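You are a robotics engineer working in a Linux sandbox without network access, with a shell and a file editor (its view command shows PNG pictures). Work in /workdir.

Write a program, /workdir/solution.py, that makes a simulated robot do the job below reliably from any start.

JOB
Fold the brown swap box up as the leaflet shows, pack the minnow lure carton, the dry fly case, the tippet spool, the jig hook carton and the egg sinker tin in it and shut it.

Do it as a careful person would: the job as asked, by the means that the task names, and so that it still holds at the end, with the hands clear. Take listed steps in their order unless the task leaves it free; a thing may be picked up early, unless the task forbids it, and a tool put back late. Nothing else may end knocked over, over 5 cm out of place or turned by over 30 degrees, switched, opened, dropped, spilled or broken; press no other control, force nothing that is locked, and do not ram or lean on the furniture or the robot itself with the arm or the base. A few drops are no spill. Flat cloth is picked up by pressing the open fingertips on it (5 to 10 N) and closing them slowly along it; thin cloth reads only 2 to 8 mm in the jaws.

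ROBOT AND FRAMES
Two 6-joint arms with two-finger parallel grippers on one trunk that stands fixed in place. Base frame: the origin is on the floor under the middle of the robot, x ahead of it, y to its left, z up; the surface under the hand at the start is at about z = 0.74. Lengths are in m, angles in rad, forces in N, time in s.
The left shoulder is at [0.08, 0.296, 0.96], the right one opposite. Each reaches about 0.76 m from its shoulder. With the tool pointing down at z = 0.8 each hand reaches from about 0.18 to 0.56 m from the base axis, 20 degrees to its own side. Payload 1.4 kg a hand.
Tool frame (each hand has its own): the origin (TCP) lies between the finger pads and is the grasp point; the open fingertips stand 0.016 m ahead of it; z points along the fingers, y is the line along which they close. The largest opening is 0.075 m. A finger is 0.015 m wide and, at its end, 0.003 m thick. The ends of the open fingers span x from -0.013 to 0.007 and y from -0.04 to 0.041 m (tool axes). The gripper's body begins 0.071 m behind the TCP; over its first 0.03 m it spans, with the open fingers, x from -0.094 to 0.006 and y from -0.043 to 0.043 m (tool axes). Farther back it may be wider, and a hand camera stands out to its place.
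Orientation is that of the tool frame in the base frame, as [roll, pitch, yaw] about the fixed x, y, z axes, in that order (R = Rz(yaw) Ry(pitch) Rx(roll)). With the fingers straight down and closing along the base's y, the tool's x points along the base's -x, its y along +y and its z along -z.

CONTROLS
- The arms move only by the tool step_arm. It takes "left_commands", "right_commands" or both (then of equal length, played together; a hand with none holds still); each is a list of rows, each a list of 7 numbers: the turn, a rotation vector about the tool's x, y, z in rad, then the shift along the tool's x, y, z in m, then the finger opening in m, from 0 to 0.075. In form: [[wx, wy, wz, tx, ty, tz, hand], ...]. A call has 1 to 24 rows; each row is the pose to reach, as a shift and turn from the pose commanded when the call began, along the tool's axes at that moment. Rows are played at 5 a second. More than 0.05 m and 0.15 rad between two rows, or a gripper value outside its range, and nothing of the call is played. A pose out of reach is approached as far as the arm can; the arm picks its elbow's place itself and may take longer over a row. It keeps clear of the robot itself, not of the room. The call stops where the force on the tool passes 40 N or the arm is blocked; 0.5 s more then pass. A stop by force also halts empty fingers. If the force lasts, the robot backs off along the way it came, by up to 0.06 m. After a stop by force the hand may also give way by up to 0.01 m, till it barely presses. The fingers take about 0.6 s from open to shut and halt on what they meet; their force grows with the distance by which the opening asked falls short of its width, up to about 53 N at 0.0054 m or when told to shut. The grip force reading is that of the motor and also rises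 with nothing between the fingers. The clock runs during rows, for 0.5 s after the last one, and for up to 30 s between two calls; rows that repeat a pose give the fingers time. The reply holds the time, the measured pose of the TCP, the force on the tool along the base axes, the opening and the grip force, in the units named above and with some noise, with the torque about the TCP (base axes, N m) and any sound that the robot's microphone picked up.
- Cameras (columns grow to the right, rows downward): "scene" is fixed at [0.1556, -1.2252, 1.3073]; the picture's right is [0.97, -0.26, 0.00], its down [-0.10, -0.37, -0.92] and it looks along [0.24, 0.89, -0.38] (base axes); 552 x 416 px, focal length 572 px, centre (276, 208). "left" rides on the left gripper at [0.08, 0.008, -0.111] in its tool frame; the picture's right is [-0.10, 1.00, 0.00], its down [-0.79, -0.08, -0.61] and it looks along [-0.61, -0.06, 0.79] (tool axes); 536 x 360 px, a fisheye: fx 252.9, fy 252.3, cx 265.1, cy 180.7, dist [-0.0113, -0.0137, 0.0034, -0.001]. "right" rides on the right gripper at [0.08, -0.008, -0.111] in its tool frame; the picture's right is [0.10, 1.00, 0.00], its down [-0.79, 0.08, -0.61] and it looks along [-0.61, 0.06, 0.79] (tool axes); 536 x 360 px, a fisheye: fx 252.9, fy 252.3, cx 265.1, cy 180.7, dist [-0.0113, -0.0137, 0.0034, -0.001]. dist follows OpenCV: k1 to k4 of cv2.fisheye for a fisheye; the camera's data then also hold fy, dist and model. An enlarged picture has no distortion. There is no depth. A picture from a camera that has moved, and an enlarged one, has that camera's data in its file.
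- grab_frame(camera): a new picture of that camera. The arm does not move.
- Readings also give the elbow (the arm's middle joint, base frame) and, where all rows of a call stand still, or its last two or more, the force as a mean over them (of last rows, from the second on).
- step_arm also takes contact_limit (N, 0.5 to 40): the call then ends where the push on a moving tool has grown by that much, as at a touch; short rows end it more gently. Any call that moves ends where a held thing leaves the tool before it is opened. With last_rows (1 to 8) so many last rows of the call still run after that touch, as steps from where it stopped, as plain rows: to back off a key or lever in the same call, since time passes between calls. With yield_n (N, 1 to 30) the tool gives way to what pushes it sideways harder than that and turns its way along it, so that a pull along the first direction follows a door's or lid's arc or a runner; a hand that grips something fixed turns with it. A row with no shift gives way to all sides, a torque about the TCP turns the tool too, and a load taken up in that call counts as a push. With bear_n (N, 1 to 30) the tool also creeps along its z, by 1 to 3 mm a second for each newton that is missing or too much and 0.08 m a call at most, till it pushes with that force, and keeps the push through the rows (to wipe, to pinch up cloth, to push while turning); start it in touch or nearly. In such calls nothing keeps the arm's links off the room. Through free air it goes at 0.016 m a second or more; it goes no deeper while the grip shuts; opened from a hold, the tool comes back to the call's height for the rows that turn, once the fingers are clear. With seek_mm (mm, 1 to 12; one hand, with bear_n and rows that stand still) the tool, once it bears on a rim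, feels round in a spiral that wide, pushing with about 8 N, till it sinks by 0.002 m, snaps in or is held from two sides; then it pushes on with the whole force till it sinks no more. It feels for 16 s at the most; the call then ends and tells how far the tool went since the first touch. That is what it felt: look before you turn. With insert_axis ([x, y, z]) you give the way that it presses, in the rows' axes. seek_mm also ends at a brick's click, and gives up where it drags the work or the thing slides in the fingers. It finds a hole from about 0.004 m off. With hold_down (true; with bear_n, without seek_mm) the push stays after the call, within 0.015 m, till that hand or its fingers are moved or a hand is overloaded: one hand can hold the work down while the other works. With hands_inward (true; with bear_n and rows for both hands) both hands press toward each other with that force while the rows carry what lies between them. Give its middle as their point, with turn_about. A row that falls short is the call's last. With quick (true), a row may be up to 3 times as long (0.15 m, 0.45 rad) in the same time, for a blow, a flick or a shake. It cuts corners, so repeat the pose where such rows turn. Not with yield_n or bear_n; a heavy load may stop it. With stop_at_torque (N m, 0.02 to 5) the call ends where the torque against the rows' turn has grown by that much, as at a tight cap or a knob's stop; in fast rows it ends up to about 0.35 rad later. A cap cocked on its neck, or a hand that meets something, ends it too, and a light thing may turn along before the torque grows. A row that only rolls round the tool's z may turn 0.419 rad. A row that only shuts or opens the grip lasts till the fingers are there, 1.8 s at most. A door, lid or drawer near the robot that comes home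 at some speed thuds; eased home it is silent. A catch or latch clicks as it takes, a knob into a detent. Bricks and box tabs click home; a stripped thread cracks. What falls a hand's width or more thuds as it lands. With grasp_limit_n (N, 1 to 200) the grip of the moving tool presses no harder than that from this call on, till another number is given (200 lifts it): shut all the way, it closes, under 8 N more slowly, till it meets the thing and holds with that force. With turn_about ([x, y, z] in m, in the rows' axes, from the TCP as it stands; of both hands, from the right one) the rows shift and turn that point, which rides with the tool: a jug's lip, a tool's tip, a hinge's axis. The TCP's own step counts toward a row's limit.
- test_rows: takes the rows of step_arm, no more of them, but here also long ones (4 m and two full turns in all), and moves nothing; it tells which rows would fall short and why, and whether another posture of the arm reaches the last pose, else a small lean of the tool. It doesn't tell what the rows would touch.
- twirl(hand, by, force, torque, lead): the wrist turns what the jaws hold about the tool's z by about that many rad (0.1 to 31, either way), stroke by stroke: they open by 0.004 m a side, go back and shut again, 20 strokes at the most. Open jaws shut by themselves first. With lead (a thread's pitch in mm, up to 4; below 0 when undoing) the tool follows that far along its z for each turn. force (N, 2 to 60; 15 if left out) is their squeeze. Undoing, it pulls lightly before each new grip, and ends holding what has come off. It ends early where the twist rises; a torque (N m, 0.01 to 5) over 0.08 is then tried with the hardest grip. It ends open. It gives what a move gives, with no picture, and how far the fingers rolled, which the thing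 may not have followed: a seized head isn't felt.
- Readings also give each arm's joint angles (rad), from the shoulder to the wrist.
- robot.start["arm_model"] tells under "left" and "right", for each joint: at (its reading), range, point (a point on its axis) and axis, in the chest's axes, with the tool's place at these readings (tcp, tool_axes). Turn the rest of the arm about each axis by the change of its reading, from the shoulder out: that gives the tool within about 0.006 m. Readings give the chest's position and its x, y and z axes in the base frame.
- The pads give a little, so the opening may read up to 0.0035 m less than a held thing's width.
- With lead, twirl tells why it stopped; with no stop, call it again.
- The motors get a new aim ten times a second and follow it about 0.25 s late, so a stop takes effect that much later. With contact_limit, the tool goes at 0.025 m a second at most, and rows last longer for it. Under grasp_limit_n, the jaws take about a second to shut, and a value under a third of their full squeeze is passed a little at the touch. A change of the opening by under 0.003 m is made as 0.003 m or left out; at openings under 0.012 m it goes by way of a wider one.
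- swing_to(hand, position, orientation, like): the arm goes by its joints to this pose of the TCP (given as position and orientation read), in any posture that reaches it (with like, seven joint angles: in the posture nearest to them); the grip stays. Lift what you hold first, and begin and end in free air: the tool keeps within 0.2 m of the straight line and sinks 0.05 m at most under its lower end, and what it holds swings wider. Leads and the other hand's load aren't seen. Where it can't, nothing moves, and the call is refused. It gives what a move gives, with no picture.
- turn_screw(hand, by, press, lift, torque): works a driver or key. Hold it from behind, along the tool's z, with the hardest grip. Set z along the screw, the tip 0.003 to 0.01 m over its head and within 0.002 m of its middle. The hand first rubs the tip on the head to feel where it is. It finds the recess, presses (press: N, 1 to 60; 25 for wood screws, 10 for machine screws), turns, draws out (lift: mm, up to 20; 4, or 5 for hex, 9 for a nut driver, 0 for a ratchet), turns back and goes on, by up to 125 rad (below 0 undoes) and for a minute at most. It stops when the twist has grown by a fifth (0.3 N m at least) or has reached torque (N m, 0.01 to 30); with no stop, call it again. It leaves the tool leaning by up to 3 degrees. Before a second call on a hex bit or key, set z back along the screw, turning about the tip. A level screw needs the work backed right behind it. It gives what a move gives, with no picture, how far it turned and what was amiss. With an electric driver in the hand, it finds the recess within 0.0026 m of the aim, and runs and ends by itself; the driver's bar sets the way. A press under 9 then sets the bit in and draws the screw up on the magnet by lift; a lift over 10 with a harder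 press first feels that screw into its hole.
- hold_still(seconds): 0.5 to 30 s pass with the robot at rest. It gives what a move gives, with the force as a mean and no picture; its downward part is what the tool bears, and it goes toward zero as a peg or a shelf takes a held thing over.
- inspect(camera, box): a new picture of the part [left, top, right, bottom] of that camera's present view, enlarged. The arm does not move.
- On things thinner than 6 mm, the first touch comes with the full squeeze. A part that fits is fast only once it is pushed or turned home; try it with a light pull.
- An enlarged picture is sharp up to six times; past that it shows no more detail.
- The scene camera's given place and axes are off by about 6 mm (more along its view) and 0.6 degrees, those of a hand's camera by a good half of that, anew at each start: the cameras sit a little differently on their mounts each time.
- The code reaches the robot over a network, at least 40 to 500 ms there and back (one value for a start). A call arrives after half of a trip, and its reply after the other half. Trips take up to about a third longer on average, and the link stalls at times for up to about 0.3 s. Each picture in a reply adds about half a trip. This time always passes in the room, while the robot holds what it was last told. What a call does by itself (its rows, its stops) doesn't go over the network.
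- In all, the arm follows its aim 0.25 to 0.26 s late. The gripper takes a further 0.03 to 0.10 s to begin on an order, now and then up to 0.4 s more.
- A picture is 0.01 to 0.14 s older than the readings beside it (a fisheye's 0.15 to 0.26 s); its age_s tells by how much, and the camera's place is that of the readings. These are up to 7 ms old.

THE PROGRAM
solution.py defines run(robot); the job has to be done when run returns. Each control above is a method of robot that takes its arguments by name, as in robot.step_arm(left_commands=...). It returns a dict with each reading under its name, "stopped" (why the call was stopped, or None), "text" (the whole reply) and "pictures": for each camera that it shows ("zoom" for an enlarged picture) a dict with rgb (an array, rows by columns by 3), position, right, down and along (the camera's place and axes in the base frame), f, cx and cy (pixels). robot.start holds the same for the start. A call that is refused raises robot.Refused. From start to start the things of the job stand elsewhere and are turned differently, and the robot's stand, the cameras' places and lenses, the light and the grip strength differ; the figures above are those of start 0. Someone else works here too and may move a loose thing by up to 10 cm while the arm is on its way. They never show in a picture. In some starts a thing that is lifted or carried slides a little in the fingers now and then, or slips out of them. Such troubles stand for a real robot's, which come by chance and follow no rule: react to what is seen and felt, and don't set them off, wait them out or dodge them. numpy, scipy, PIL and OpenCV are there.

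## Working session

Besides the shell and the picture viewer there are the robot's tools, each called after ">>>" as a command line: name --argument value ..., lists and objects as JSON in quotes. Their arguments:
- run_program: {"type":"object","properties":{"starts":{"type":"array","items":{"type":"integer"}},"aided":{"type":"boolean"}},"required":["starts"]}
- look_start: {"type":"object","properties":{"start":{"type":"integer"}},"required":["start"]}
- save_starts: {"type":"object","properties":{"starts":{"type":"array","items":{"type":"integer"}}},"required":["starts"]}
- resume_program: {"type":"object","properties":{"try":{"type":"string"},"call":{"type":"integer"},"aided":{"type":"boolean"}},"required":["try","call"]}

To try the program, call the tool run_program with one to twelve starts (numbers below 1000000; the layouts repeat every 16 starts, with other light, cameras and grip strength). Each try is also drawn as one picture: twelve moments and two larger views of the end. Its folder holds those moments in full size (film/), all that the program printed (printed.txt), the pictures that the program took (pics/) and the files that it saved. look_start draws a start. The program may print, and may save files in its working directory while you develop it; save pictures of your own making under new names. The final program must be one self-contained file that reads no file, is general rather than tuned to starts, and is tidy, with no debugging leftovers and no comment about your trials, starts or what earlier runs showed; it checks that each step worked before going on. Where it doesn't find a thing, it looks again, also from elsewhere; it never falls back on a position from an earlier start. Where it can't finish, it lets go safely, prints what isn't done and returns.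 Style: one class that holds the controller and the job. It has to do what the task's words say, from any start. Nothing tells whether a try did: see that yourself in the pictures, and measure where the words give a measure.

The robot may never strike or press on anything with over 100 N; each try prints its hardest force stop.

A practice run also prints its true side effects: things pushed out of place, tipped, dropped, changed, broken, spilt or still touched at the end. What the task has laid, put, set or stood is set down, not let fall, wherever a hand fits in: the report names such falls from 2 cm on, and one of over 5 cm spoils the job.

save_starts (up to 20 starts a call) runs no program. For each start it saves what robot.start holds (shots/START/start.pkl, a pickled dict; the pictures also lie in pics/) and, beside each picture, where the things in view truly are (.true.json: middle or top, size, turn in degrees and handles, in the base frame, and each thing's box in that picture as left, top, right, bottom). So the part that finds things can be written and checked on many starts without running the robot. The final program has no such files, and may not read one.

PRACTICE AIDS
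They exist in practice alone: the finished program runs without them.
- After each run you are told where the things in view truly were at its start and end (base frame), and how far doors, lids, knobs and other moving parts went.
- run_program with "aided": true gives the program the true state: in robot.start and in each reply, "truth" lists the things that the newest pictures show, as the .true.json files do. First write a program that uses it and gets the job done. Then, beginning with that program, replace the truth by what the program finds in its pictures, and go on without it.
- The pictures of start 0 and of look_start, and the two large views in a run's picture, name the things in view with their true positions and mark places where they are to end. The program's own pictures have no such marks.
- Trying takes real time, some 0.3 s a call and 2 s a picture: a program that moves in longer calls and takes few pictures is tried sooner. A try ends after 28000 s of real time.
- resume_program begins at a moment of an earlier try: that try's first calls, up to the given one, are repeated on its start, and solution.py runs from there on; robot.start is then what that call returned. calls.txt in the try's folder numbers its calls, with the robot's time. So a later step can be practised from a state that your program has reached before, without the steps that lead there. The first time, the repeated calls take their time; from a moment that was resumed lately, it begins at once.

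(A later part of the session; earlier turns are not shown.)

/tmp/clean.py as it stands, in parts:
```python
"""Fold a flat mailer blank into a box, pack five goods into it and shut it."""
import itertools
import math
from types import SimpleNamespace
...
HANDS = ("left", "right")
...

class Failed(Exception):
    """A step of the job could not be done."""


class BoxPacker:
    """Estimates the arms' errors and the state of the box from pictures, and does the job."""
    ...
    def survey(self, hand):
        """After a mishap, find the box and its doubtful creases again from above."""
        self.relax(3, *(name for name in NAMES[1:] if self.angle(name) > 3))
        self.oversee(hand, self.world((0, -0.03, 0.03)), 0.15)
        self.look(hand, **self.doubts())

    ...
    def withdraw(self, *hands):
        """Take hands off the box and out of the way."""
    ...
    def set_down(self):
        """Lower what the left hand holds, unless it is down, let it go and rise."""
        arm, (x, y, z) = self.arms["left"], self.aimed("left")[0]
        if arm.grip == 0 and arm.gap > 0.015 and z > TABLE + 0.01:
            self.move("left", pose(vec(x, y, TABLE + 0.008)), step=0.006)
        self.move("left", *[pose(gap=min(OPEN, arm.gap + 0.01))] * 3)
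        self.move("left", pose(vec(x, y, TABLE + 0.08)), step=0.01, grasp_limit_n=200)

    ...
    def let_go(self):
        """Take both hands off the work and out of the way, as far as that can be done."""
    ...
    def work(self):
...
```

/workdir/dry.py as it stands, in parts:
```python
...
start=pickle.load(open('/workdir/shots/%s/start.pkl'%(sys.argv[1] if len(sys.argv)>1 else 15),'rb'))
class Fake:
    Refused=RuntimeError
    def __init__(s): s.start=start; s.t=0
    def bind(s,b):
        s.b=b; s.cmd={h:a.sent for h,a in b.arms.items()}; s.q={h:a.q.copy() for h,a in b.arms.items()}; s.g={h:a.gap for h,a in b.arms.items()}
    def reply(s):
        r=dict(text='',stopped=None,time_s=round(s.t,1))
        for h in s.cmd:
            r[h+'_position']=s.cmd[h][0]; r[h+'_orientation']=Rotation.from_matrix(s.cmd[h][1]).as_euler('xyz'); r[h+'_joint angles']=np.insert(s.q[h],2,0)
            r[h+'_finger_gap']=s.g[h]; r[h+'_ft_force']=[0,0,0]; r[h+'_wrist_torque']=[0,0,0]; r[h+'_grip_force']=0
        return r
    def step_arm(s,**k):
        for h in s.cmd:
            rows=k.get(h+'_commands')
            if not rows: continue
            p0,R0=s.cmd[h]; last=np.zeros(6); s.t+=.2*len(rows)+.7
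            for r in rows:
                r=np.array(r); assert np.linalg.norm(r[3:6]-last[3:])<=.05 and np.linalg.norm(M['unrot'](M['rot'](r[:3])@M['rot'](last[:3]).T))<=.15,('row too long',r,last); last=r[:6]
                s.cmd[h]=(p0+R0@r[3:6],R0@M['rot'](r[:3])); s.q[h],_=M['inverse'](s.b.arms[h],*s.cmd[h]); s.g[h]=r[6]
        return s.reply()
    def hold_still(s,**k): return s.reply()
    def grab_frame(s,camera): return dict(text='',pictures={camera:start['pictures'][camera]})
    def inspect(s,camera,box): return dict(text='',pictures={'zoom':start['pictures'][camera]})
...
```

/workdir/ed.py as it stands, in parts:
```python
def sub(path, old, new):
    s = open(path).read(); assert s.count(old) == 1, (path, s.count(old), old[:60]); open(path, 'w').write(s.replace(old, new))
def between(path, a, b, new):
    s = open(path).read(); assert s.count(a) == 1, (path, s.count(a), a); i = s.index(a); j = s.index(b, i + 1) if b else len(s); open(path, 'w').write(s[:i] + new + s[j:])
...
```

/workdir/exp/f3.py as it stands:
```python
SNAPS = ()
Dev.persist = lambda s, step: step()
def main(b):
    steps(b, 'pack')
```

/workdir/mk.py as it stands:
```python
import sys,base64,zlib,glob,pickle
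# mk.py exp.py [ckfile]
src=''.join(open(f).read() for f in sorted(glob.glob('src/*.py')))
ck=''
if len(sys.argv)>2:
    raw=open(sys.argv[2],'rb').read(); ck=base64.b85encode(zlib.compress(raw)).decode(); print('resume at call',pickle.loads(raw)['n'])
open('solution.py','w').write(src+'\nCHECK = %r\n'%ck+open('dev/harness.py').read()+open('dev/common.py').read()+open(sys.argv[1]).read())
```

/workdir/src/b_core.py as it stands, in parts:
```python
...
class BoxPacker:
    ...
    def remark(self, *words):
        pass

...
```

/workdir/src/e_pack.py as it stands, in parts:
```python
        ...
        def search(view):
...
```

```bash
cd /workdir && cat src/f_job.py; cat mkclean.py; cat exp/f2.py; cat src/d_lid.py
```

```text
    # ------------------------------------------------------------------ the job

    def let_go(self):
        """Take both hands off the work and out of the way, as far as that can be done."""
        for action in (self.set_down if self.arms["left"].grip == 0 and self.arms["left"].gap > 0.02 else tuple,
                       lambda: self.withdraw(*HANDS), lambda: self.withdraw("right"), lambda: self.withdraw("left")):
            try:
                action()
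            except (Failed, self.robot.Refused):
                continue

    def persist(self, step):
        """Do a step; after a failure, let go, look at the box and go on with what is left of it. Gives the last trouble."""
        for attempt in range(3):
            try:
                if attempt and self.calibrated:
                    self.survey("right")
                    self.withdraw("right")
                return step()
            except (Failed, self.robot.Refused) as error:
                trouble = error
                self.remark("TROUBLE", error)
                self.let_go()
        return trouble

    def work(self):
        steps = [(self.find, "find the blank"), (self.fold_sides, "fold up the sides"), (self.fold_ears, "fold in the ears"),
                 (self.fold_front, "fold and lock the front wall"), (self.fold_back, "raise the back wall and the lid"),
                 (self.fold_wings, "fold the lid's wings and flap"), (self.pack, "pack the goods"), (self.shut, "shut the box")]
        for i, (step, _) in enumerate(steps):
            trouble = self.persist(step)
            if trouble:
                print("Stopped because %s. Not done: %s." % (trouble, "; ".join(words for _, words in steps[i:])))
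                return
        self.let_go()
        print("The box is folded, packed and shut.")


def run(robot):
    BoxPacker(robot).work()
"""the final file: the sources without the development hooks"""
import glob, re, sys
s = ''.join(open(f).read() for f in sorted(glob.glob('src/*.py')))
s = re.sub(r'    def (note|trace|spotted|probe|remark)\(.*\n        pass\n\n', '', s)
s = re.sub(r'(?m)^ +self\.(note|trace|spotted|probe|remark)\(.*\n', '', s)
compile(s, 'solution.py', 'exec')
open(sys.argv[1] if len(sys.argv) > 1 else 'solution.py', 'w').write(s)
print(s.count('\n'), 'lines, longest', max(map(len, s.split('\n'))))
SNAPS = ()
def main(b):
    steps(b)

    # ------------------------------------------------------------------ back wall, wings and flap

    def grip_front(self):
        """Have the left hand hold the tray by the near end of its double front wall, unless it does."""
        def paths(along=(-0.05,)):
            return self.grip_paths([(x, *spot[1:]) for x in along], [lean(0, tilt) for tilt in (25, 32, 40, 15)])

        arm, spot = self.arms["left"], vec(-0.05, 0.078, 0.028 if any(map(self.packed, self.goods)) else 0.016)
        self.withdraw("right")
        if arm.grip > 0 or arm.gap < 0.005 or np.linalg.norm(self.local(self.tool("left")[0]) - spot) > 0.014:
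            if arm.wrench.any() or arm.grip == 0 < arm.gap - 0.001:
                self.lift_off("left", 0.03)
            if self.best_fit("left", paths((-0.05, -0.02, 0.01, 0.04)))[0] < -0.008:
                self.withdraw("left")
                self.grip("right", lambda: paths((0.04, 0, -0.05)), 0.005)
                self.arrange("right", YAWS)
                self.withdraw("right")
            if self.best_fit("left", paths())[0] < -0.004:
                self.grip("left", lambda: paths((-0.02, 0.01, 0.04)), 0.005)
                self.arrange("left", YAWS, left=paths)
                self.lift_off("left", 0.03)
            self.grip("left", paths, 0.005)

    def back_paths(self):
        """Ways to get a finger under the lid's end and swing the back wall up with it."""
        def under(angle, force=1.5, radius=0.19):
            tip = crease.point + radius * crease.radial(angle) - 0.004 * crease.onward(angle)
            return pose(tip, R, 0, force * crease.onward(angle))

        crease = self.crease("back")
        low = crease.point + 0.25 * crease.out + 0.014 * UP
        for heading in (80, 70, 60, 50, 40):
            R = self.facing(rz(heading - 90) @ rx(60) @ DOWN)
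            yield [pose(low + 0.08 * UP, R, 0), pose(low), pose(low - 0.05 * crease.out), under(15, radius=0.2), under(25, radius=0.2),
                   *map(under, range(35, 102, 11)), *[under(angle, 0) for angle in (90, 70, 45)], under(35, 0, 0.25)]

    def raise_back(self):
        """Lift the tray so that the lid comes off the table, and swing the back wall up."""
        poses = self.approach("right", self.back_paths)
        spot, R = self.aimed("left")
        self.reach("right", poses[1], within=0.003)
        self.move("left", pose(), pose(spot + 0.035 * UP, rot(self.crease("back").axis * 0.05) @ R), step=0.01)
        self.move("right", *poses[2:5], step=0.012)
        self.probe("right", "arc")
        self.move("left", pose(spot, R), pose(force=-18 * UP), step=0.008)
        self.move("right", *poses[5:-4], step=0.012)
        self.dwell(15)
        self.probe("right", "up")
        self.move("right", *poses[-4:], step=0.02)
        self.relax(3, "flap")
        self.loosen(0.006, 2)
        self.look("right", back=(0, 44, 55), lid=(-3, 6, 45))

    def fold_back(self, least=62):
        """Raise the back wall and the lid till the lid stands at some angle to the table."""
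        for _ in range(3):
            if self.angle("back") + self.angle("lid") < 30:
                self.grip_front()
                self.arrange("left", (0, -8, -15), right=self.back_paths)
                self.raise_back()
        if self.angle("back") + self.angle("lid") < 30:
            raise Failed("the back wall does not come up")
        for attempt in range(2):
            if self.angle("back") + self.angle("lid") < least:
                self.crease_lid(48 + 6 * attempt)

    def crease_lid(self, lid):
        """Bend the lid some way over the upright back wall, so that it stays raised."""
        self.stand_tray(dict(left=self.backing_paths, right=self.lid_paths))
        self.stand_lid_up(lid)
        self.dwell(20)
        self.probe("right", "stood")
        self.let_lid_back(lid)

    def let_lid_back(self, lid):
        """Let the upright back wall and the lid spring back, and take the hands off."""
        steps = np.linspace(1, 0, 10)
        self.together({"right": [self.raising(t, lid, max(0, 7 * t - 3), 0.01 * (1 - t)) for t in steps],
                       "left": [self.backing(max(0, 7 * t - 2), 13) for t in steps]})
        self.move("right", self.raising(0, off=0.03), step=0.012)
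        self.move("left", self.backing(), self.backing(off=0.012))
        self.lift_off("left")
        self.look("left", "right", back=(5, 48, 66), lid=(0, 22, 55))

    def look_at_lid(self, *hands):
        """Look at the box, whose raised lid may have sunk or risen a little."""
        self.look(*hands, **{name: self.angle(name) + vec(-14, 0, 9) for name in ("back", "lid")})

    def wing_path(self, name, slant, lead):
        crease, start = self.crease(name, -0.043), self.angle(name) + lead
        down = unit(self.crease(name, 0.01).point - self.crease(name).point)

        def at(angle, gap, back=0.0):
            radial = crease.radial(angle)
            z = cos(slant) * down - sin(slant) * radial
            return pose(crease.point + 0.021 * radial - back * z, axes(z, np.cross(radial, z)), gap)

        wide = 0.04 + 0.0006 * lead
        return [at(start, wide, 0.08), at(start, wide), *[at(angle, 0) for angle in (*np.linspace(start, 150, 10), 120, 90)],
                at(90, 0.02), at(90, 0.02, 0.08), at(90, OPEN, 0.08)]

    def flap_path(self, slant, along):
        start, lid, across = max(self.angle("flap"), 5), self.angle("lid"), self.box_frame()[1][:, 0]
        give = np.clip(self.angle("back") + lid - 44, 0, 34)

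        def at(angle, gap, back=0.0, strain=0.0):
            crease = self.crease("flap", along, lid=lid - give * strain)
            z = sin(slant) * across - cos(slant) * crease.radial(angle)
            return pose(crease.point + 0.013 * crease.radial(angle) - back * z, axes(z, np.cross(across, z)), gap, -1.5 * strain * crease.up)

        return [at(start, 0.045, 0.06), at(start, 0.045), *[at(start + (115 - start) * t, 0, 0, min(1, 2 * t)) for t in np.linspace(0, 1, 11)],
                at(92, 0, 0, 0.7), at(69, 0, 0, 0.4), at(69, 0.03, 0, 0.4), at(69, 0.03, 0.06, 0.4), at(69, OPEN, 0.06, 0.4)]

    def twist(self, name, rest):
        """Take a wing or the flap by its faces, turn it in so far that it springs back to its rest, and look where it stands."""
        def paths():
            if name == "flap":
                return (self.flap_path(slant, along) for slant in (30, 40, 48) for along in (-0.02, 0.03))
            return (self.wing_path(name, slant, lead) for lead in (0, 20) for slant in (20, 15, 10))

        self.fold_back(52)
        self.grip_front()
        self.arrange("left", (0, -10, -20, -30, -40) if name == "flap" else (-50, -60, -70, -40), right=paths)
        arm, poses = self.arms["right"], self.approach("right", paths, self.look_at_lid, 0.014)
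        self.reach("right", poses[1], step=0.015, within=0.002)
        self.move("right", *[poses[2]] * 3)
        self.probe("right", "gripped")
        if arm.gap > 0.001 and self.move("right", *poses[3:-5], step=0.008):
            self.dwell(15)
            self.probe("right", "twisted")
            if arm.gap > 0.001:
                self.expect(name, rest, 2)
            self.move("right", *poses[-5:], step=0.015)
        else:
            tip, R = self.tool("right")
            self.move("right", pose(gap=0.03), pose(tip - 0.07 * R[:, 2]), step=0.015)
            self.survey("right")
        self.look_at_lid("right")
        self.look("right", **{name: (-10, self.angle(name), 95)})

    def fold_wings(self, slack=12):
        for name, rest in (("wingF", 89), ("wingN", 89), ("flap", 62)):
            for attempt in range(4):
                if self.angle(name) < rest - (12 if attempt else slack):
                    self.twist(name, rest)
            if self.angle(name) < rest - 12:
                raise Failed("a wing or the flap does not fold")

    # ------------------------------------------------------------------ shutting

    def astride(self, lid, press, heel, gap=0.07):
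        """The pose with one fingertip low on the upright back wall and the other on the lid, and their two pushes."""
        crease = self.crease("lid", 0, back=90)
        low = crease.point - 0.0145 * crease.out - CARD / 2 * crease.up
        surface = crease.point - CARD / 2 * crease.onward(lid)
        along = (low - surface) @ crease.radial(lid)
        high = surface + (along + math.sqrt(along ** 2 + gap ** 2 - (low - surface) @ (low - surface))) * crease.radial(lid)
        y = unit(high - low)
        R = axes(np.cross(y, -crease.axis), y)
        meet = high + crease.onward(lid) * (high - low)[2] / sin(lid)
        return pose(meet, R, gap, press * crease.onward(lid) + heel * crease.up, at=(meet - (low + high) / 2) @ R)

    def on_flap(self, R, lid, flap, push=0.0, drag=0.0, off=0.0):
        """The pose in which the shut fingers bear on the flap's outer face, the back wall being upright."""
        crease = self.crease("flap", 0, back=90, lid=lid)
        spot = crease.point + 0.018 * crease.radial(flap) - (CARD / 2 + off) * crease.onward(flap)
        return pose(spot, R, 0, -push * self.box_frame()[1][:, 1] - drag * UP, at=(0, -0.003, 0))

    def backing(self, force=0.0, weight=0.0, off=0.0, rise=0.0):
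        """The pose in which the left fingers straddle the front wall's outer edge, to back the tray and hold it down."""
        return pose(self.world((0, 0.083 + off, 0.036 + off / 3 + rise)), self.facing(rz(15) @ rx(-55) @ DOWN), 0.012,
                    self.facing(vec(0, -force, -weight)), finger=1)

    def raising(self, t, end=40, force=0.0, off=0.0):
        """The pose in which a right finger has pushed the lid part of the way from its rest to an upright back wall.
        The finger slides toward the hinge, so that its friction keeps the tray from tipping."""
        back, lid = self.angle("back"), self.angle("lid")
        crease, angle = self.crease("lid", 0, back=back + (90 - back) * t), lid + (max(end, lid) - lid) * t
        spot = crease.point + (0.072 - 0.015 * t) * crease.radial(angle) - CARD / 2 * crease.onward(angle) + self.facing(vec(0, -off, 0))
        return pose(spot, self.astride(40, 0, 0).R, 0.07, force * crease.onward(angle), finger=1)

    def flap_paths(self):
        for tilt, pitch in ((22, 0), (22, 15), (28, 25)):
            R = self.facing(rx(-tilt) @ ry(-pitch) @ DOWN)
            yield [self.on_flap(R, 72, 65), self.on_flap(R, 72, 112, 12), *self.backing_paths()[0]]

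    def backing_paths(self):
        return [[self.backing(off=0.03, rise=0.05), self.backing(), self.backing(5, 13)]]

    def lid_paths(self):
        return [[self.raising(0, off=0.05), self.raising(0.5, force=2), self.astride(40, 3, 0), self.astride(72, 4.5, 10.5), self.astride(83, 6.5, 0)]]

    def stand_tray(self, *needs):
        """Slide the tray, unless it stands so, to where the hands can take the paths of the first of some needs
        that can be met, and let go of it."""
        self.withdraw("right")
        for work in needs:
            if min(self.best_fit(hand, paths())[0] for hand, paths in work.items()) > -0.003 and abs(self.x[5]) < 0.6:
                break
            self.grip_front()
            if self.arrange("left", YAWS, **work) > -0.003:
                break
        if self.arms["left"].wrench.any():
            self.lift_off("left", 0.03)
        self.look_at_lid("left")

    def stand_lid_up(self, lid=40):
        """Push the back wall upright with the right hand, while the left backs the tray."""
        self.swing("right", self.raising(0, off=0.05))
        self.approach("left", self.backing_paths)
        self.reach("left", self.backing(off=0.012), self.backing(off=0.003, rise=0.003), step=0.01)
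        self.move("left", *[self.backing(2, rise=0.003)] * 2, self.backing(2.5, 13), step=0.003)
        self.probe("left", "backed")
        self.move("right", self.raising(0, off=0.05), self.raising(0, off=0.008), step=0.01)
        steps = np.linspace(0, 1, 13)
        self.together({"right": [self.raising(t, lid, t * lid / 13) for t in steps], "left": [self.backing(2.5 + 2.5 * t, 13) for t in steps]})
        self.probe("right", "raised")

    def bring_lid_over(self):
        """Take the lid nearly down with one finger, while the other keeps the back wall upright; where something holds it up,
        let it back. Tells whether it came down."""
        def lower(steps):
            self.together({"right": [self.astride(lid + (AJAR - lid) * t, 3 + t, 2 * min(1, 3 * t)) for t in steps],
                           "left": [self.backing(5, 13) for t in steps]})

        lid = max(40, self.angle("lid"))
        lower(np.linspace(0, 1, 13))
        self.probe("right", "lowered")
        if self.miss("right")[2] > 0.007:
            lower(np.linspace(1, 0, 13))
            self.let_lid_back(lid)
            return False
        self.together({"right": [self.astride(AJAR, 4, 0)] * 4, "left": [self.backing(5 * t, 13 * t) for t in (0.6, 0.3, 0, 0)]})
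        self.probe("right", "over")
        self.move("left", self.backing(off=0.025), step=0.012)
        return True

    def tuck_flap(self):
        """See where the flap hangs, bend it in over the front wall and take it down behind it. Tells whether the lid stays down."""
        _, y, z = self.local(self.finger("right", 1)) - self.local(self.crease("lid", 0, back=90).point)
        lid, flap = math.degrees(math.atan2(y, z - CARD / 2)), self.angle("flap")
        R = self.first_fit("left", self.flap_paths())[0].R
        self.move("left", self.on_flap(R, lid, flap, off=0.035), step=0.012)
        self.expect("back", 90, 1)
        self.look("left", lid=(lid - 8, lid, lid + 8), flap=(flap - 15, flap, flap + 15))
        lid, flap, steps = self.angle("back") + self.angle("lid") - 90, self.angle("flap"), np.linspace(0, 1, 13)
        self.reach("left", self.on_flap(R, lid, flap, off=0.015), self.on_flap(R, lid, flap, off=0.003), step=0.008)
        self.together({"right": [self.astride(AJAR, 4, 10.5 * t) for t in steps],
                       "left": [self.on_flap(R, lid, flap + (112 - flap) * t, 12 * t, 0.5 + 2 * t) for t in steps]})
        self.probe("left", "bent")
        steps = steps[::2]
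        self.together({"right": [self.astride(AJAR + (83 - lid) * t, 4.5, 10.5) for t in steps],
                       "left": [self.on_flap(R, lid + (85 - lid) * t, 112 - 7 * t, 12, 3) for t in steps]})
        self.probe("left", "tucked")
        self.together({"right": [self.astride(AJAR + 83 - lid + 2 * t, 4.5 + 2 * t, 10.5 * (1 - t)) for t in steps],
                       "left": [self.on_flap(R, 85 - 2 * t, 105 - 30 * t, 12 * max(0, 1 - 1.3 * t)) for t in steps]})
        self.move("right", self.astride(AJAR + 84 - lid, 2, 0))
        self.move("left", pose(self.world((0, 0.105, 0.1))), step=0.012)
        self.lift_off("right")
        self.expect("flap", 72, 2)
        self.look("left", back=(40, 87, 91), lid=(30, 84, 95))
        self.withdraw("right")
        return self.angle("back") + self.angle("lid") > 166

    def shut(self):
        for _ in range(3):
            self.withdraw("left")
            self.stand_tray(dict(left=self.flap_paths, right=self.lid_paths))
            self.stand_lid_up()
            if self.bring_lid_over() and self.tuck_flap():
                self.press("left", (0, 0.068, 0.046), [lean(0, tilt) for tilt in (5, 20, 35)] + [lean(-60, 40)], 7, 0.018)
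                self.dwell(20)
                self.probe("left", "home")
                self.lift_off("left")
                self.expect("back", 88, 1.5)
                self.look("left", lid=(45, 91, 96))
                self.withdraw("left")
                if self.angle("back") + self.angle("lid") > 176:
                    return
            self.survey("left")
            for name in ("wingF", "wingN"):
                self.look("left", **{name: (0, self.angle(name), 95)})
            self.fold_wings(5)
        raise Failed("the lid does not stay shut")
```

```bash
cd /workdir && cat > /tmp/e.py <<'E'
from ed import *
import re
between(F, '    def let_go(self):', '    def work(self):', '''    def let_go(self):
        """Set down what is held and take both hands out of the way, as far as that can be done."""
        troubles = RuntimeError, self.robot.Refused
        if self.arms["left"].grip == 0 and self.arms["left"].gap > 0.02:
            with contextlib.suppress(*troubles):
                self.set_down()
        for hands in (HANDS, ["right"], ["left"]):
            with contextlib.suppress(*troubles):
                self.withdraw(*hands)

    def persist(self, step):
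        """Do a step; after a failure, let go, look at the box and go on with what is left of it. Gives the last trouble."""
        for attempt in range(3):
            try:
                if attempt and self.calibrated:
                    self.survey("right")
                    self.withdraw("right")
                return step()
            except (RuntimeError, ValueError, cv2.error, self.robot.Refused) as error:
                trouble = error
                self.remark("TROUBLE", repr(error))
                self.let_go()
        return trouble

''')
sub(A, 'import itertools\n', 'import contextlib\nimport itertools\n')
sub(B, '''class Failed(Exception):
    """A step of the job could not be done."""


''', '')
for p in (B, C, D, E):
    s = open(p).read().replace('Failed', 'RuntimeError')
    s = re.sub(r'    def (route|unhidden|normals|steepest|in_sight)\(self, ', r'    @staticmethod\n    def \1(', s)
    open(p, 'w').write(s)
E
PYTHONPATH=. python3 /tmp/e.py; grep -n "Failed" -r src dev dry.py exp/f2.py exp/f3.py; python3 mkclean.py /tmp/clean.py; awk 'length>120' /tmp/clean.py | wc -l; awk 'length>130' /tmp/clean.py | wc -l; awk 'length>140' /tmp/clean.py | wc -l; for m in black yapf autopep8 ruff pyflakes pylint; do python3 -c "import $m" 2>/dev/null && echo $m; done; python3 --version; cat dryall.sh; wc -c /tmp/clean.py
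```

```text
dry.py:80:    except G['Failed']:
2188 lines, longest 153
120
42
12
Python 3.13.15
#!/bin/sh
for i in ${@:-0 1 2 3 4 5 6 7 8 9 10 11 12 13 14 15}; do echo $i; done | OMP_NUM_THREADS=1 OPENBLAS_NUM_THREADS=1 xargs -P2 -I{} sh -c 'r=$(python3 dry.py {} 2>&1 | tail -1); echo "{}: $r"'
122468 /tmp/clean.py
```

```bash
cd /workdir && sed -i "s/G\['Failed'\]/RuntimeError/" dry.py && cp -r src bak/src_prewrap && cat > wrap.py <<'E'
"""reflow source lines over 120 columns; the syntax tree has to stay the same"""
import ast, glob, io, re, textwrap, tokenize
W = 120
def norm(s):
    t = ast.parse(s)
    for n in ast.walk(t):
        if isinstance(n, (ast.FunctionDef, ast.ClassDef, ast.Module)) and ast.get_docstring(n): n.body[0].value.value = ' '.join(n.body[0].value.value.split())
    return ast.dump(t)
def docs(s):
    def f(m):
        if max(map(len, m.group(0).split('\n'))) <= W: return m.group(0)
        return textwrap.fill(' '.join(m.group(0).split()), W, initial_indent=m.group(1), subsequent_indent=m.group(1))
    return re.sub(r'(?ms)^( +)""".*?"""', f, s)
def once(s, skip):
    lines = s.split('\n'); stack = []; cands = {}
    toks = list(tokenize.generate_tokens(io.StringIO(s).readline))
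    for i, t in enumerate(toks):
        r = t.start[0] - 1
        if t.string in '([{' and t.type == tokenize.OP: stack.append(t)
        elif t.string in ')]}' and t.type == tokenize.OP: stack.pop()
        elif stack and len(lines[r]) > W:
            pen = {',': 0, 'for': -12, 'if': -6, 'else': 4, 'and': 2, 'or': 2, '+': 14, '-': 18}.get(t.string)
            if pen is None or t.string in '+-' and lines[r][t.end[1]] != ' ': continue
            if t.string == ',' and re.search(r'\b(for|lambda) [\w, ()]*$', lines[r][:t.start[1]]) and not re.search(r' in [\w, ()]*$', lines[r][:t.start[1]]): continue
            cut = t.end[1] if t.string == ',' else t.start[1]
            a, b = lines[r][:cut].rstrip(), ' ' * stack[-1].end[1] + lines[r][cut:].strip()
            if b.strip() and len(a) <= W and len(b) <= W:
                cands.setdefault(r, []).append((30 * len(stack) + pen + 0.25 * (W - len(a)) + (25 if len(b.strip()) < 12 else 0), a, b))
    for r, c in cands.items():
        if lines[r].count('(') + lines[r].count('[') > lines[r].count(')') + lines[r].count(']') + 1: continue
        _, a, b = min(c); lines[r] = a + '\n' + b
    return '\n'.join(lines)
files = sorted(glob.glob('src/*.py')); before = ''.join(open(f).read() for f in files)
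for f in files:
    s = open(f).read(); pre = '' if 'a_geo' in f or 'b_core' in f else 'class X:\n'
    open(f, 'w').write(once(pre + docs(s), ())[len(pre):])
after = ''.join(open(f).read() for f in files)
assert norm(before) == norm(after)
E
python3 wrap.py; diff -r bak/src_prewrap src | grep '^>' | grep -v '"""' | cut -c3- | head -170; echo; awk 'length>120 {print FILENAME": "$0}' src/*.py
```

```text
        cell = np.clip((start[..., :2] + t[..., None] * way[..., :2]) * 2000 + (400.5, 700.5), 0,
                       (799, 1399)).astype(int)
    return SimpleNamespace(width=width, length=length, height=height, round=width == length, hue=hue,
                           hue_spread=hue_spread,
    return [good(width, thing.length, height, thing.hue, thing.hue_spread, thing.saturation, thing.slot,
                 thing.pale_side, False)
    hue, saturation, value = np.moveaxis(cv2.cvtColor(cv2.GaussianBlur(rgb, (0, 0), 0.8) / 255, cv2.COLOR_RGB2HSV), 2,
                                         0)
    hand += [(-.044, 0, z, .036) for z in (-.125, -.16, -.195)] + [(.01, 0, -.125, .02), (.05, 0, -.13, .02),
                                                                   (.09, 0, -.125, .03)]
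    pitch, roll = math.atan2(side * M[0, 1], side * M[2, 1]) % (2 * math.pi), math.atan2(side * M[1, 0],
                                                                                         -side * M[1, 2])
                drag=vec(0.004, 0.013, 0.009, 0.009, 0.010, 0.007), way=np.zeros(6), grip=OPEN, wrench=np.zeros(6),
                                              in_step=True)
            spread[part.joints] = np.radians([1, 1.8, 1.8, 1.8, 1.5, 1.5, .15, .2, .4, .4, .3, .3, .2, .1, .1,
                                              .1, .1, .1])
            arm.read = (vec(*reply[hand + "_position"]),
                        Rotation.from_euler("xyz", reply[hand + "_orientation"]).as_matrix())
                parts = max(parts,
                            math.ceil(max(np.linalg.norm(p - p0) / 0.045, np.linalg.norm(unrot(R0.T @ R)) / 0.13)))
        loads = {hand: self.arms[hand].wrench[:3]
                 for hand in halted if hand not in moving and self.arms[hand].wrench.any()}
                hand=hand, position=p.tolist(), orientation=Rotation.from_matrix(R).as_euler("xyz").tolist(),
                                                        like=np.insert(arm.q, 2, 0).tolist()))
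        arm, (others, sizes) = self.arms[hand], map(np.concatenate, zip(self.balls(OTHER[hand]),
                                                                        shoulder_balls(self.arms[OTHER[hand]])))
            distances += [(self.home + (0.197, 0, 0) - balls) @ EASEL,
                          (np.linalg.norm(balls[:, None] - others, axis=2) - sizes).min(1)]
            distances.append(np.linalg.norm(balls - np.minimum(balls, 0.97) * UP - arm.points[0] * (1, 1, 0),
                                            axis=1) - 0.04)
        cost, checked = np.linalg.norm((np.array(nodes)[:, None] - nodes) * (1, 1, 1, 0.5, 0.5, 0.3),
                                       axis=2) + 0.05, set()
                for back, rise in ((0.05, 0), (0.12, 0), (0.2, 0), (0, 0.06), (0, 0.15), (0.1, 0.1), (0.12, 0.2),
                                   (0.2, 0.12))]
            return max(np.linalg.norm(path[0].p - start.p) / 0.12,
                       np.linalg.norm(unrot(path[0].R.T @ start.R))) < 0.1 + 0.05 * attempt
            poses, (spare, close) = self.first_fit(hand, options,
                                                   enough), self.best_fit(hand, filter(begins_here, options), enough)
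        balls = [self.balls(hand) for hand in HANDS if hand != camera] + [shoulder_balls(arm)
                                                                          for arm in self.arms.values()]
                dense = (part[:, None, None]
                         + (part[None, :, None] - part[:, None, None]) * vec(0, .33, .66)[:, None]).reshape(-1, 3)
        return view.hidden[np.clip(uv[..., 1], 0, height - 1).astype(int),
                           np.clip(uv[..., 0], 0, width - 1).astype(int)] == 0
        fall = -2 * ndimage.gaussian_filter1d(sample(image, uv[:, None] + n[:, None] * d[:, None]), 2 * blur,
                                              axis=1, order=1)
        panel, cut, points, outward, normal, uv, n, gain = (a[keep]
                                                            for a in (panel, cut, points, outward, normal, uv, n, gain))
        colour = sum(sample(view.rgb, (uv + k * side)[:, None] + n[:, None] * d[:, None])
                     for k in (-1, -.5, 0, .5, 1)) / 5 \
        second = np.where(np.isinf(behind)[:, None], 0.4 * np.take_along_axis(steep, later, 1),
                          -np.take_along_axis(fall, later, 1))
        return SimpleNamespace(d=d, score=np.where(np.abs(d) <= reach + 0.75, score, 0)[use], J=J[use],
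                               spread=spread[use],
            warm = np.clip((red - blue) / (top.sum(2) + 30), -0.1,
                           0.1) + 2 * np.clip((red - green) / (top.sum(2) + 30), -0.1, 0)
                cv2.fillPoly(shape,
                             [np.round((panel.outline @ rz(yaw)[:2, :2].T)[:, ::-1] / cell + 70).astype(np.int32)], 1)
            score = cv2.matchTemplate(evidence, (inside / inside.sum() - rim / rim.sum()).astype(np.float32),
                                      cv2.TM_CCORR)
        shifts, turns = np.arange(-span, span + 0.001, 0.004), np.arange(-250 * min(span, 0.12),
                                                                         250 * min(span, 0.12) + 1, 2)
        grid = np.stack([*np.meshgrid(shifts, shifts, indexing="ij"), np.zeros((len(shifts),) * 2)],
                        -1).reshape(-1, 1, 3)
        score = (score - 100 * np.linalg.norm(grid[:, 0], axis=1)
                 - 0.2 * np.abs(turns)[:, None]).reshape(len(turns), len(shifts), -1)
        peaks = sorted(map(tuple, np.argwhere(score == ndimage.maximum_filter(score, 3))),
                       key=lambda cell: -score[cell])
        crowds = cKDTree(unit(rays)).query_ball_point(unit(rays), 0.003 / np.linalg.norm(rays, axis=1),
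                                                      return_length=True)
                                   score=sum(view.merit for view in views)
                                   - len(ranges) * min(4, np.abs(angles - usual).sum() / 4))
        return best.share, best.score - max((one.score for one in tries if np.abs(one.angles - best.angles).sum() > 10),
                                            default=-np.inf)
        return {name: (low, self.angle(name), high) for name, (low, _, high) in ranges.items()
                if low - 6 < self.angle(name) < high + 3}
        changed, give the least, the usual and the greatest angle. Where that isn't clear, search wider, then from
            views = [self.zoom(self.world((0, -0.05, 0.04)), 0.26 + 0.05 * attempt)] + [self.shoot(hand)
                                                                                        for hand in hands]
                (-.02, 0, .13, 0, 0, 0), (-.02, -.02, .08, 60, 20, 25), (0, .03, .08, 95, 10, -25),
                                                 (.06, .03, .13, 0, 40, 0),
                (0, .01, .06, -50, 20, -30), (-.03, .05, .1, -90, 0, 20), (-.03, .03, .04, 0, 10, 0),
                                                 (.02, .07, .07, -60, 0, 0),
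                self.fit(view, self.finger_edges, [14, 8, 4, 2, 2] if self.P[mount, mount][4, 4] > 0.001 ** 2
                         else [2, 2])
            views = [self.view("scene", self.robot.grab_frame(camera="scene")["pictures"]["scene"]),
                     self.shoot("right")]
            push, count = 5 * unit(goal - here) - 12 * UP, 2 + int(max(np.linalg.norm(goal - here) / 0.02,
                                                                       abs(yaw) / 5))
        edges = [self.goods[name][1] - thing.length / 2 if name in self.goods else y0 + 0.19
                 for name, thing in GOODS.items()]
        return vec(x0 + 0.175 - (x - 0.6 * z).max(),
                   min(edge - 0.015 - max(0.115, y[z < 0.035].max()), y0 + 0.19 - y[z < 0.012].max()))
                R, push = axes(-crease.onward(roll),
                               outer * crease.radial(roll)), -force * (UP + max(slant, 0.006 * roll) * crease.out)
                return pose(crease.point - inset * crease.out + rise * UP, R, gap or span, push,
                            at=(0, -outer * span / 2, 0))
            poses = [straddle(wide, 0, 0, rise=0.045), straddle(wide, 0, 0, rise=0.012 + bite),
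                     straddle(wide, dip, 0, rise=0.008),
            return poses + [straddle(wide, 0.3 * roll, weight / 2), straddle(wide, 0, 0, rise=0.002),
                            straddle(wide, 0, 0, rise=0.055)]
        if self.move("right", poses[4], step=0.003) and self.move("right", *[poses[5]] * 6, step=0.003,
                                                                  grasp_limit_n=squeeze + harder):
        for heading, tilt, roll, sway in ((90, 30, 90, 15), (90, 30, 90, 5), (75, 30, 75, 5), (75, 30, 75, -5),
                                          (75, 42, 75, 0),
                       *[self.touch(crease, R, angle, np.interp(angle - start, (0, 20), (1.5, 6)),
                                    np.interp(angle, (70, 130), (0.014, 0.008)))
                poses = [self.touch(crease, R, angle, force)
                         for angle, force in ((start, 0), (85, 1), (96, 2), (start, 0))]
        turns += [(55, 30, 55, 0)] if side == "sideN" else [(75, 35, 0, 0), (72, 45, 0, 0), (66, 52, 0, 0),
                                                            (55, 52, 0, 0)]
            poses = self.approach(hand, lambda: (path(way * heading, tilt, way * roll, sway)
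                                                 for heading, tilt, roll, sway in turns))
        self.grip("right", lambda: self.grip_paths([(-0.1015, -0.025, 0.0135)],
                                                   [lean(90, tilt, 90) for tilt in (36, 30, 20, 10)]), 0.001)
            yield [self.under_front(R, 38, 0.155), self.under_front(R, 19, 0.124),
                   self.under_front(R, 18, span - 0.005),
                   *[self.under_front(R, angle, min(span, np.interp(angle, (18, 60), (0.075, 0.05))), 0.5 + angle / 40)
                     for angle in range(25, 96, 10)],
            tip, normal = self.on_panel("inner", vec(0, np.interp(bend, (50, 100), (0.157, 0.16)), 0), front=90,
                                        top=top, inner=bend - top)
            gap = np.interp(bend, (15, 60),
                            (0, 1)) * (np.interp(bend, (60, 80), (0.094, 0.083)) - self.local(tip)[1]) / cos(tilt)
                -np.interp(bend, (100, 120, 150), (6, 7, 3)) * UP - np.interp(bend, (60, 80, 120, 150),
                                                                              (0, 4, 4, 1)) * ahead
            self.move("left", *[pose(spot, R, 0, -8 * UP)] * 4,
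                      *[pose(spot, rot(across * math.radians(tilt)) @ R, 0, -8 * UP)] * 3)
            yield [pose(low + 0.08 * UP, R, 0), pose(low), pose(low - 0.05 * crease.out), under(15, radius=0.2),
                   under(25, radius=0.2),
        return [at(start, wide, 0.08), at(start, wide),
                *[at(angle, 0) for angle in (*np.linspace(start, 150, 10), 120, 90)],
            return pose(crease.point + 0.013 * crease.radial(angle) - back * z, axes(z, np.cross(across, z)), gap,
                        -1.5 * strain * crease.up)
        return [at(start, 0.045, 0.06), at(start, 0.045),
                *[at(start + (115 - start) * t, 0, 0, min(1, 2 * t)) for t in np.linspace(0, 1, 11)],
                at(92, 0, 0, 0.7), at(69, 0, 0, 0.4), at(69, 0.03, 0, 0.4), at(69, 0.03, 0.06, 0.4),
                at(69, OPEN, 0.06, 0.4)]
        high = surface + (along
                          + math.sqrt(along ** 2 + gap ** 2 - (low - surface) @ (low - surface))) * crease.radial(lid)
        return [[self.raising(0, off=0.05), self.raising(0.5, force=2), self.astride(40, 3, 0),
                 self.astride(72, 4.5, 10.5), self.astride(83, 6.5, 0)]]
        self.together({"right": [self.raising(t, lid, t * lid / 13) for t in steps],
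                       "left": [self.backing(2.5 + 2.5 * t, 13) for t in steps]})
        self.together({"right": [self.astride(AJAR, 4, 0)] * 4,
                       "left": [self.backing(5 * t, 13 * t) for t in (0.6, 0.3, 0, 0)]})
                self.press("left", (0, 0.068, 0.046),
                           [lean(0, tilt) for tilt in (5, 20, 35)] + [lean(-60, 40)], 7, 0.018)
        return points + np.where(self.over_box(points), CARD,
                                 np.interp(beyond, (0, 0.018, 0.028), (BOARD, 0.005, 0)))[..., None] * UP
        colour = np.minimum(mean(inner[..., 0], inner) / 0.3,
                            1) - 2 * mean(beyond[..., 0] * (far == top)[..., 0], beyond)
        label = mean(np.clip(2 * (border[..., 2] - np.abs(on[..., 2])) / (np.abs(border[..., 2]) + 0.15), -1, 1), on,
                     border)
        peaks = sorted(map(tuple, np.argwhere(blobs == ndimage.maximum_filter(blobs, 9))),
                       key=lambda cell: -blobs[cell])
        rough = [best(vec(xs[i], ys[j], 0), 0.015 + thing.length / 3, 90, 0.004)[2]
                 for i, j in peaks[:3] if blobs[i, j] > 0.008]
        then from other places. What was laid in the box and shows nowhere else is still there. Tells whether all were
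                if close and score > max(0.55, 1.42 - share) and (agree > 0.6 * count or name not in self.laid
                                                                  or self.fits(thing, place)):
            return {name: vec(*self.world(self.laid[name])[:2], math.degrees(self.x[5]))
                    for name in names if name in self.laid}
        for turn, offset in ((-60, None), (0, None), (-60, (-0.1, 0.32)), (60, None), (0, (0.08, 0.3)),
                             (-90, (0, 0.08)),
            if hints and self.oversee("left", vec(*(self.home[:2] + offset
                                                    if offset else next(iter(hints.values()))[:2]), TABLE), 0.11, turn):
        spots = spots[(np.abs(spots[:, 0]) + thing.width / 2 < 0.086) & (np.abs(spots[:, 1] + 0.006)
                                                                         + thing.length / 2 < 0.066)]
        sways = [0] if thing.round else vec(0, 0.5, -0.5, 1,
                                            -1) * min(22, math.degrees((thing.height - 0.011) / thing.width))

src/a_geo.py:                 rows.append(([x0 + (x1 - x0) * t, y0 + (y1 - y0) * t, CARD / 2], [(y1 - y0) / length, (x0 - x1) / length, 0],
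src/a_geo.py:     return np.array([[x, s * (gap / 2 + y), -depth] for depth, thick in ((0, .0025), (.01, .0043), (.02, .006), (.03, .008), (.042, .013))
src/b_core.py:                 return [q for i, j in legs for q in [*np.linspace(nodes[i], nodes[j], 2 + int(np.abs(nodes[i] - nodes[j]).max() / 0.1))[1:], nodes[j]]]
src/b_core.py:             if way and self.play({hand: [SimpleNamespace(q=q, grip=goal.grip if 2 * i >= len(way) else gap, wrench=np.zeros(6), give=0)
src/b_core.py:         keep[keep] = cast(turns, shifts, eye, (points - 0.002 * outward)[keep]).min(0) > 1 - 0.0015 / np.linalg.norm(points[keep] - eye, axis=1)
src/c_fold.py:         if min(yaws) - 5 < here[2] < max(yaws) + 5 and here[0] > near - 0.006 and here[1] < self.limits(here[2])[1] + 0.005:
src/c_fold.py:         tip = crease.point + 0.043 * radial - CARD / 2 * onward + bite * share * finger - (shape[4:] @ face).max() * face
src/c_fold.py:             yield [*poses, *map(over, bends), *[pose(self.world((0, 0.078, 0.004)), self.facing(rx(tilt) @ ry(-pitch) @ DOWN), 0.01) for tilt in (0, 6)]]
src/d_lid.py:         spot = crease.point + (0.072 - 0.015 * t) * crease.radial(angle) - CARD / 2 * crease.onward(angle) + self.facing(vec(0, -off, 0))
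```

```bash
cd /workdir && cp bak/src_prewrap/*.py src/ && python3 mk.py exp/f2.py && sed -n 1,200p dry.py | cut -c1-200 | tail -60; awk 'length>120 {print substr(FILENAME,5,1) FNR}' src/*.py | tr '\n' ' '
```

```text
def look(*hands,**creases):
    for k,(lo,a,hi) in creases.items(): b.expect(k,a,1)
import json
TG={t['name']:np.array([*t['centre'][:2],t['yaw']%180-90]) for c in ('scene','left','right') for t in json.load(open('/workdir/shots/%s/pics/000_%s.true.json'%(sys.argv[1],c)))['things'] if t['name'] 
def locate(*names):
    for n in names: b.goods[n]=np.array([*b.world(b.laid[n])[:2],np.degrees(b.x[5])]) if n in b.laid else TG[n].copy()
    return True
b.locate=locate
b.persist=lambda step:step()
b.miss=lambda h:np.zeros(3); b.look=look; b.settle=lambda *a,**k:None; b.mark=lambda n:None; b.probe=lambda *a:None; b.trace=lambda *a:None
b.fit=lambda *a:None if hasattr(b,'found') else Dev.fit(b,*a)
def fb(v,l=.5,p=None,panels=None): return np.array([100,100]) if hasattr(b,'found') else Dev.fit_box(b,v,l)
b.fit_box=fb; b.fit=lambda *a: None if hasattr(b,'found') else Dev.fit(b,*a)
def find(): Dev.find(b); b.found=1; G['log']('home',b.home.round(3))
b.find=find
def lock(R): Dev.lock_front(b,R); b.clicked=True
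b.lock_front=lock
note=b.note; held=set()
def note2(r):
    for h,a in b.arms.items():
        if a.wrench.any(): a.q=a.q_aim.copy()
        import inspect
        fn=[f.function for f in inspect.stack()]
        if a.gap==0 and (('grip' in fn or 'twist' in fn) and 'swing' not in fn and abs(b.tool(h)[0][2]-.98)>.02 or h in held): a.gap=.0022 if h=='right' else .009; held.add(h)
        elif a.gap>0: held.discard(h)
        if a.gap==0 and h=='left' and 'transfer' in fn and 'swing' not in fn: a.gap=.04
        if 'pinch' in fn and h=='right' and a.wrench.any() and a.grip<.047: a.gap=a.grip+.024
b.note=note2
ff=b.first_fit
def ff2(hand,paths,en=0.):
    paths=list(paths)
    if len(paths)>40:
        r=ff(hand,paths); i=[i for i,P in enumerate(paths) if P is r][0]
        if i>1: G['log']('   pick',r[0].p.round(2),i,r[0].R[:,2].round(2),'sway %.0f'%np.degrees(r[0].R[2,1]),r[0].gap)
        return r
    paths=list(paths); room=b.surroundings(hand,True); out=[]
    import inspect
    for P in paths[:12]:
        try: rows=b.line(hand,P)
        except Exception as e: out.append('X'); continue
        re=[r.reach for r in rows]; ro=[room(r.q,r.grip,r.give) for r in rows]; i=int(np.argmin(re)); r=rows[i]; a=b.arms[hand]
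        lim=np.minimum(r.q+r.give-a.low,a.high-r.q-r.give); j=int(lim.argmin()) if lim.min()<r.reach+.01 else 'L'
        k=int(np.argmin(ro)); balls,radii=G['arm_balls'](a,rows[k].q,rows[k].grip); o,sz=b.balls(G['OTHER'][hand])
        d=dict(plat=np.linalg.norm(balls-np.clip(balls,*G['PLATFORM']),axis=1)-radii,easel=(b.home+(.197,0,0)-balls)@G['EASEL']-radii,arm=(np.linalg.norm(balls[:,None]-o,axis=2)-sz).min(1)-radii)
        w=min(d,key=lambda k:d[k].min()); w=w+str(int(d[w].argmin())) if d[w].min()<ro[k]+.006 else 'tab'
        out.append('r%.2f(j%s@%d) %.0f(%s@%d)'%(re[i],j,i,ro[k]*1e3,w,k))
    fn=[f.function for f in inspect.stack()[1:4]]; b.remark=lambda *a:got.append(a); got=[]
    try: r=ff(hand,paths,en); got=[(0,0,[i for i,P in enumerate(paths) if P is r][0],got[0][2])]; del b.remark
    except RuntimeError:
        r=[P for P,o in zip(paths,out) if o!='X']; got=[(0,0,-1,-1)]
        if not r: G['log']('!!',hand,fn,'all out of reach'); raise
        r=r[0]
    key=(hand,fn[1],len(paths),round(b.x[5],1),np.round(r[2].p if len(r)>2 else r[0].p,1).tobytes())
    if key not in seen and (len(sys.argv)>2 or got[0][3]<0 or en): G['log']('!!' if got[0][2]<0 else '  ',hand,fn[1],b.x[:2].round(2),'->',got[0][2:],' | '.join(out))
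    seen.add(key); return r
seen=set()
b.first_fit=ff2
try: M['main'](b); print('dry ok',b.robot.n,'calls',round(f.t),'s')
except Exception as e:
    import traceback; print('FAIL',e,[(t.name,t.lineno) for t in traceback.extract_tb(e.__traceback__)][2:])
a181 a222 a229 a239 a246 a268 a294 a326 a369 b17 b32 b50 b125 b175 b211 b223 b299 b308 b309 b320 b345 b362 b372 b377 b393 b401 b425 b432 b467 b484 b560 b561 b569 b576 b585 b611 b618 b621 b628 b629 b630 b643 b662 b677 b684 b697 b712 b715 b718 b722 b728 b774 b775 b779 b803 c69 c79 c109 c111 c114 c122 c154 c155 c159 c166 c173 c184 c204 c212 c223 c250 c306 c312 c340 c354 c355 c377 c379 c381 c400 c417 d35 d100 d110 d112 d113 d116 d158 d171 d180 d192 d217 d221 d234 d240 d272 e17 e20 e42 e45 e71 e72 e77 e91 e98 e103 e105 e115 e134 e150 e154 e160 e163 e173 e180 e223 e241 f15 f29 f31 
```

```bash
cd /workdir && sed -n 1,32p dry.py | cut -c1-220
```

```text
"""dry run of solution.py on ideal kinematics: dry.py [start]"""
import sys,os,pickle,numpy as np,runpy
from scipy.spatial.transform import Rotation
D='/tmp/dry'+(sys.argv[1] if len(sys.argv)>1 else ''); os.makedirs(D,exist_ok=True); os.system('rm -f %s/*'%D); os.chdir(D)
M=runpy.run_path('/workdir/solution.py')
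start=pickle.load(open('/workdir/shots/%s/start.pkl'%(sys.argv[1] if len(sys.argv)>1 else 15),'rb'))
class Fake:
    Refused=RuntimeError
    def __init__(s): s.start=start; s.t=0
    def bind(s,b):
        s.b=b; s.cmd={h:a.sent for h,a in b.arms.items()}; s.q={h:a.q.copy() for h,a in b.arms.items()}; s.g={h:a.gap for h,a in b.arms.items()}
    def reply(s):
        r=dict(text='',stopped=None,time_s=round(s.t,1))
        for h in s.cmd:
            r[h+'_position']=s.cmd[h][0]; r[h+'_orientation']=Rotation.from_matrix(s.cmd[h][1]).as_euler('xyz'); r[h+'_joint angles']=np.insert(s.q[h],2,0)
            r[h+'_finger_gap']=s.g[h]; r[h+'_ft_force']=[0,0,0]; r[h+'_wrist_torque']=[0,0,0]; r[h+'_grip_force']=0
        return r
    def step_arm(s,**k):
        for h in s.cmd:
            rows=k.get(h+'_commands')
            if not rows: continue
            p0,R0=s.cmd[h]; last=np.zeros(6); s.t+=.2*len(rows)+.7
            for r in rows:
                r=np.array(r); assert np.linalg.norm(r[3:6]-last[3:])<=.05 and np.linalg.norm(M['unrot'](M['rot'](r[:3])@M['rot'](last[:3]).T))<=.15,('row too long',r,last); last=r[:6]
                s.cmd[h]=(p0+R0@r[3:6],R0@M['rot'](r[:3])); s.q[h],_=M['inverse'](s.b.arms[h],*s.cmd[h]); s.g[h]=r[6]
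        return s.reply()
    def hold_still(s,**k): return s.reply()
    def grab_frame(s,camera): return dict(text='',pictures={camera:start['pictures'][camera]})
    def inspect(s,camera,box): return dict(text='',pictures={'zoom':start['pictures'][camera]})
f=Fake(); b=M['Dev'](f); f.bind(b); b.dry=True
G=M['main'].__globals__; Dev=M['Dev']
def look(*hands,**creases):
```

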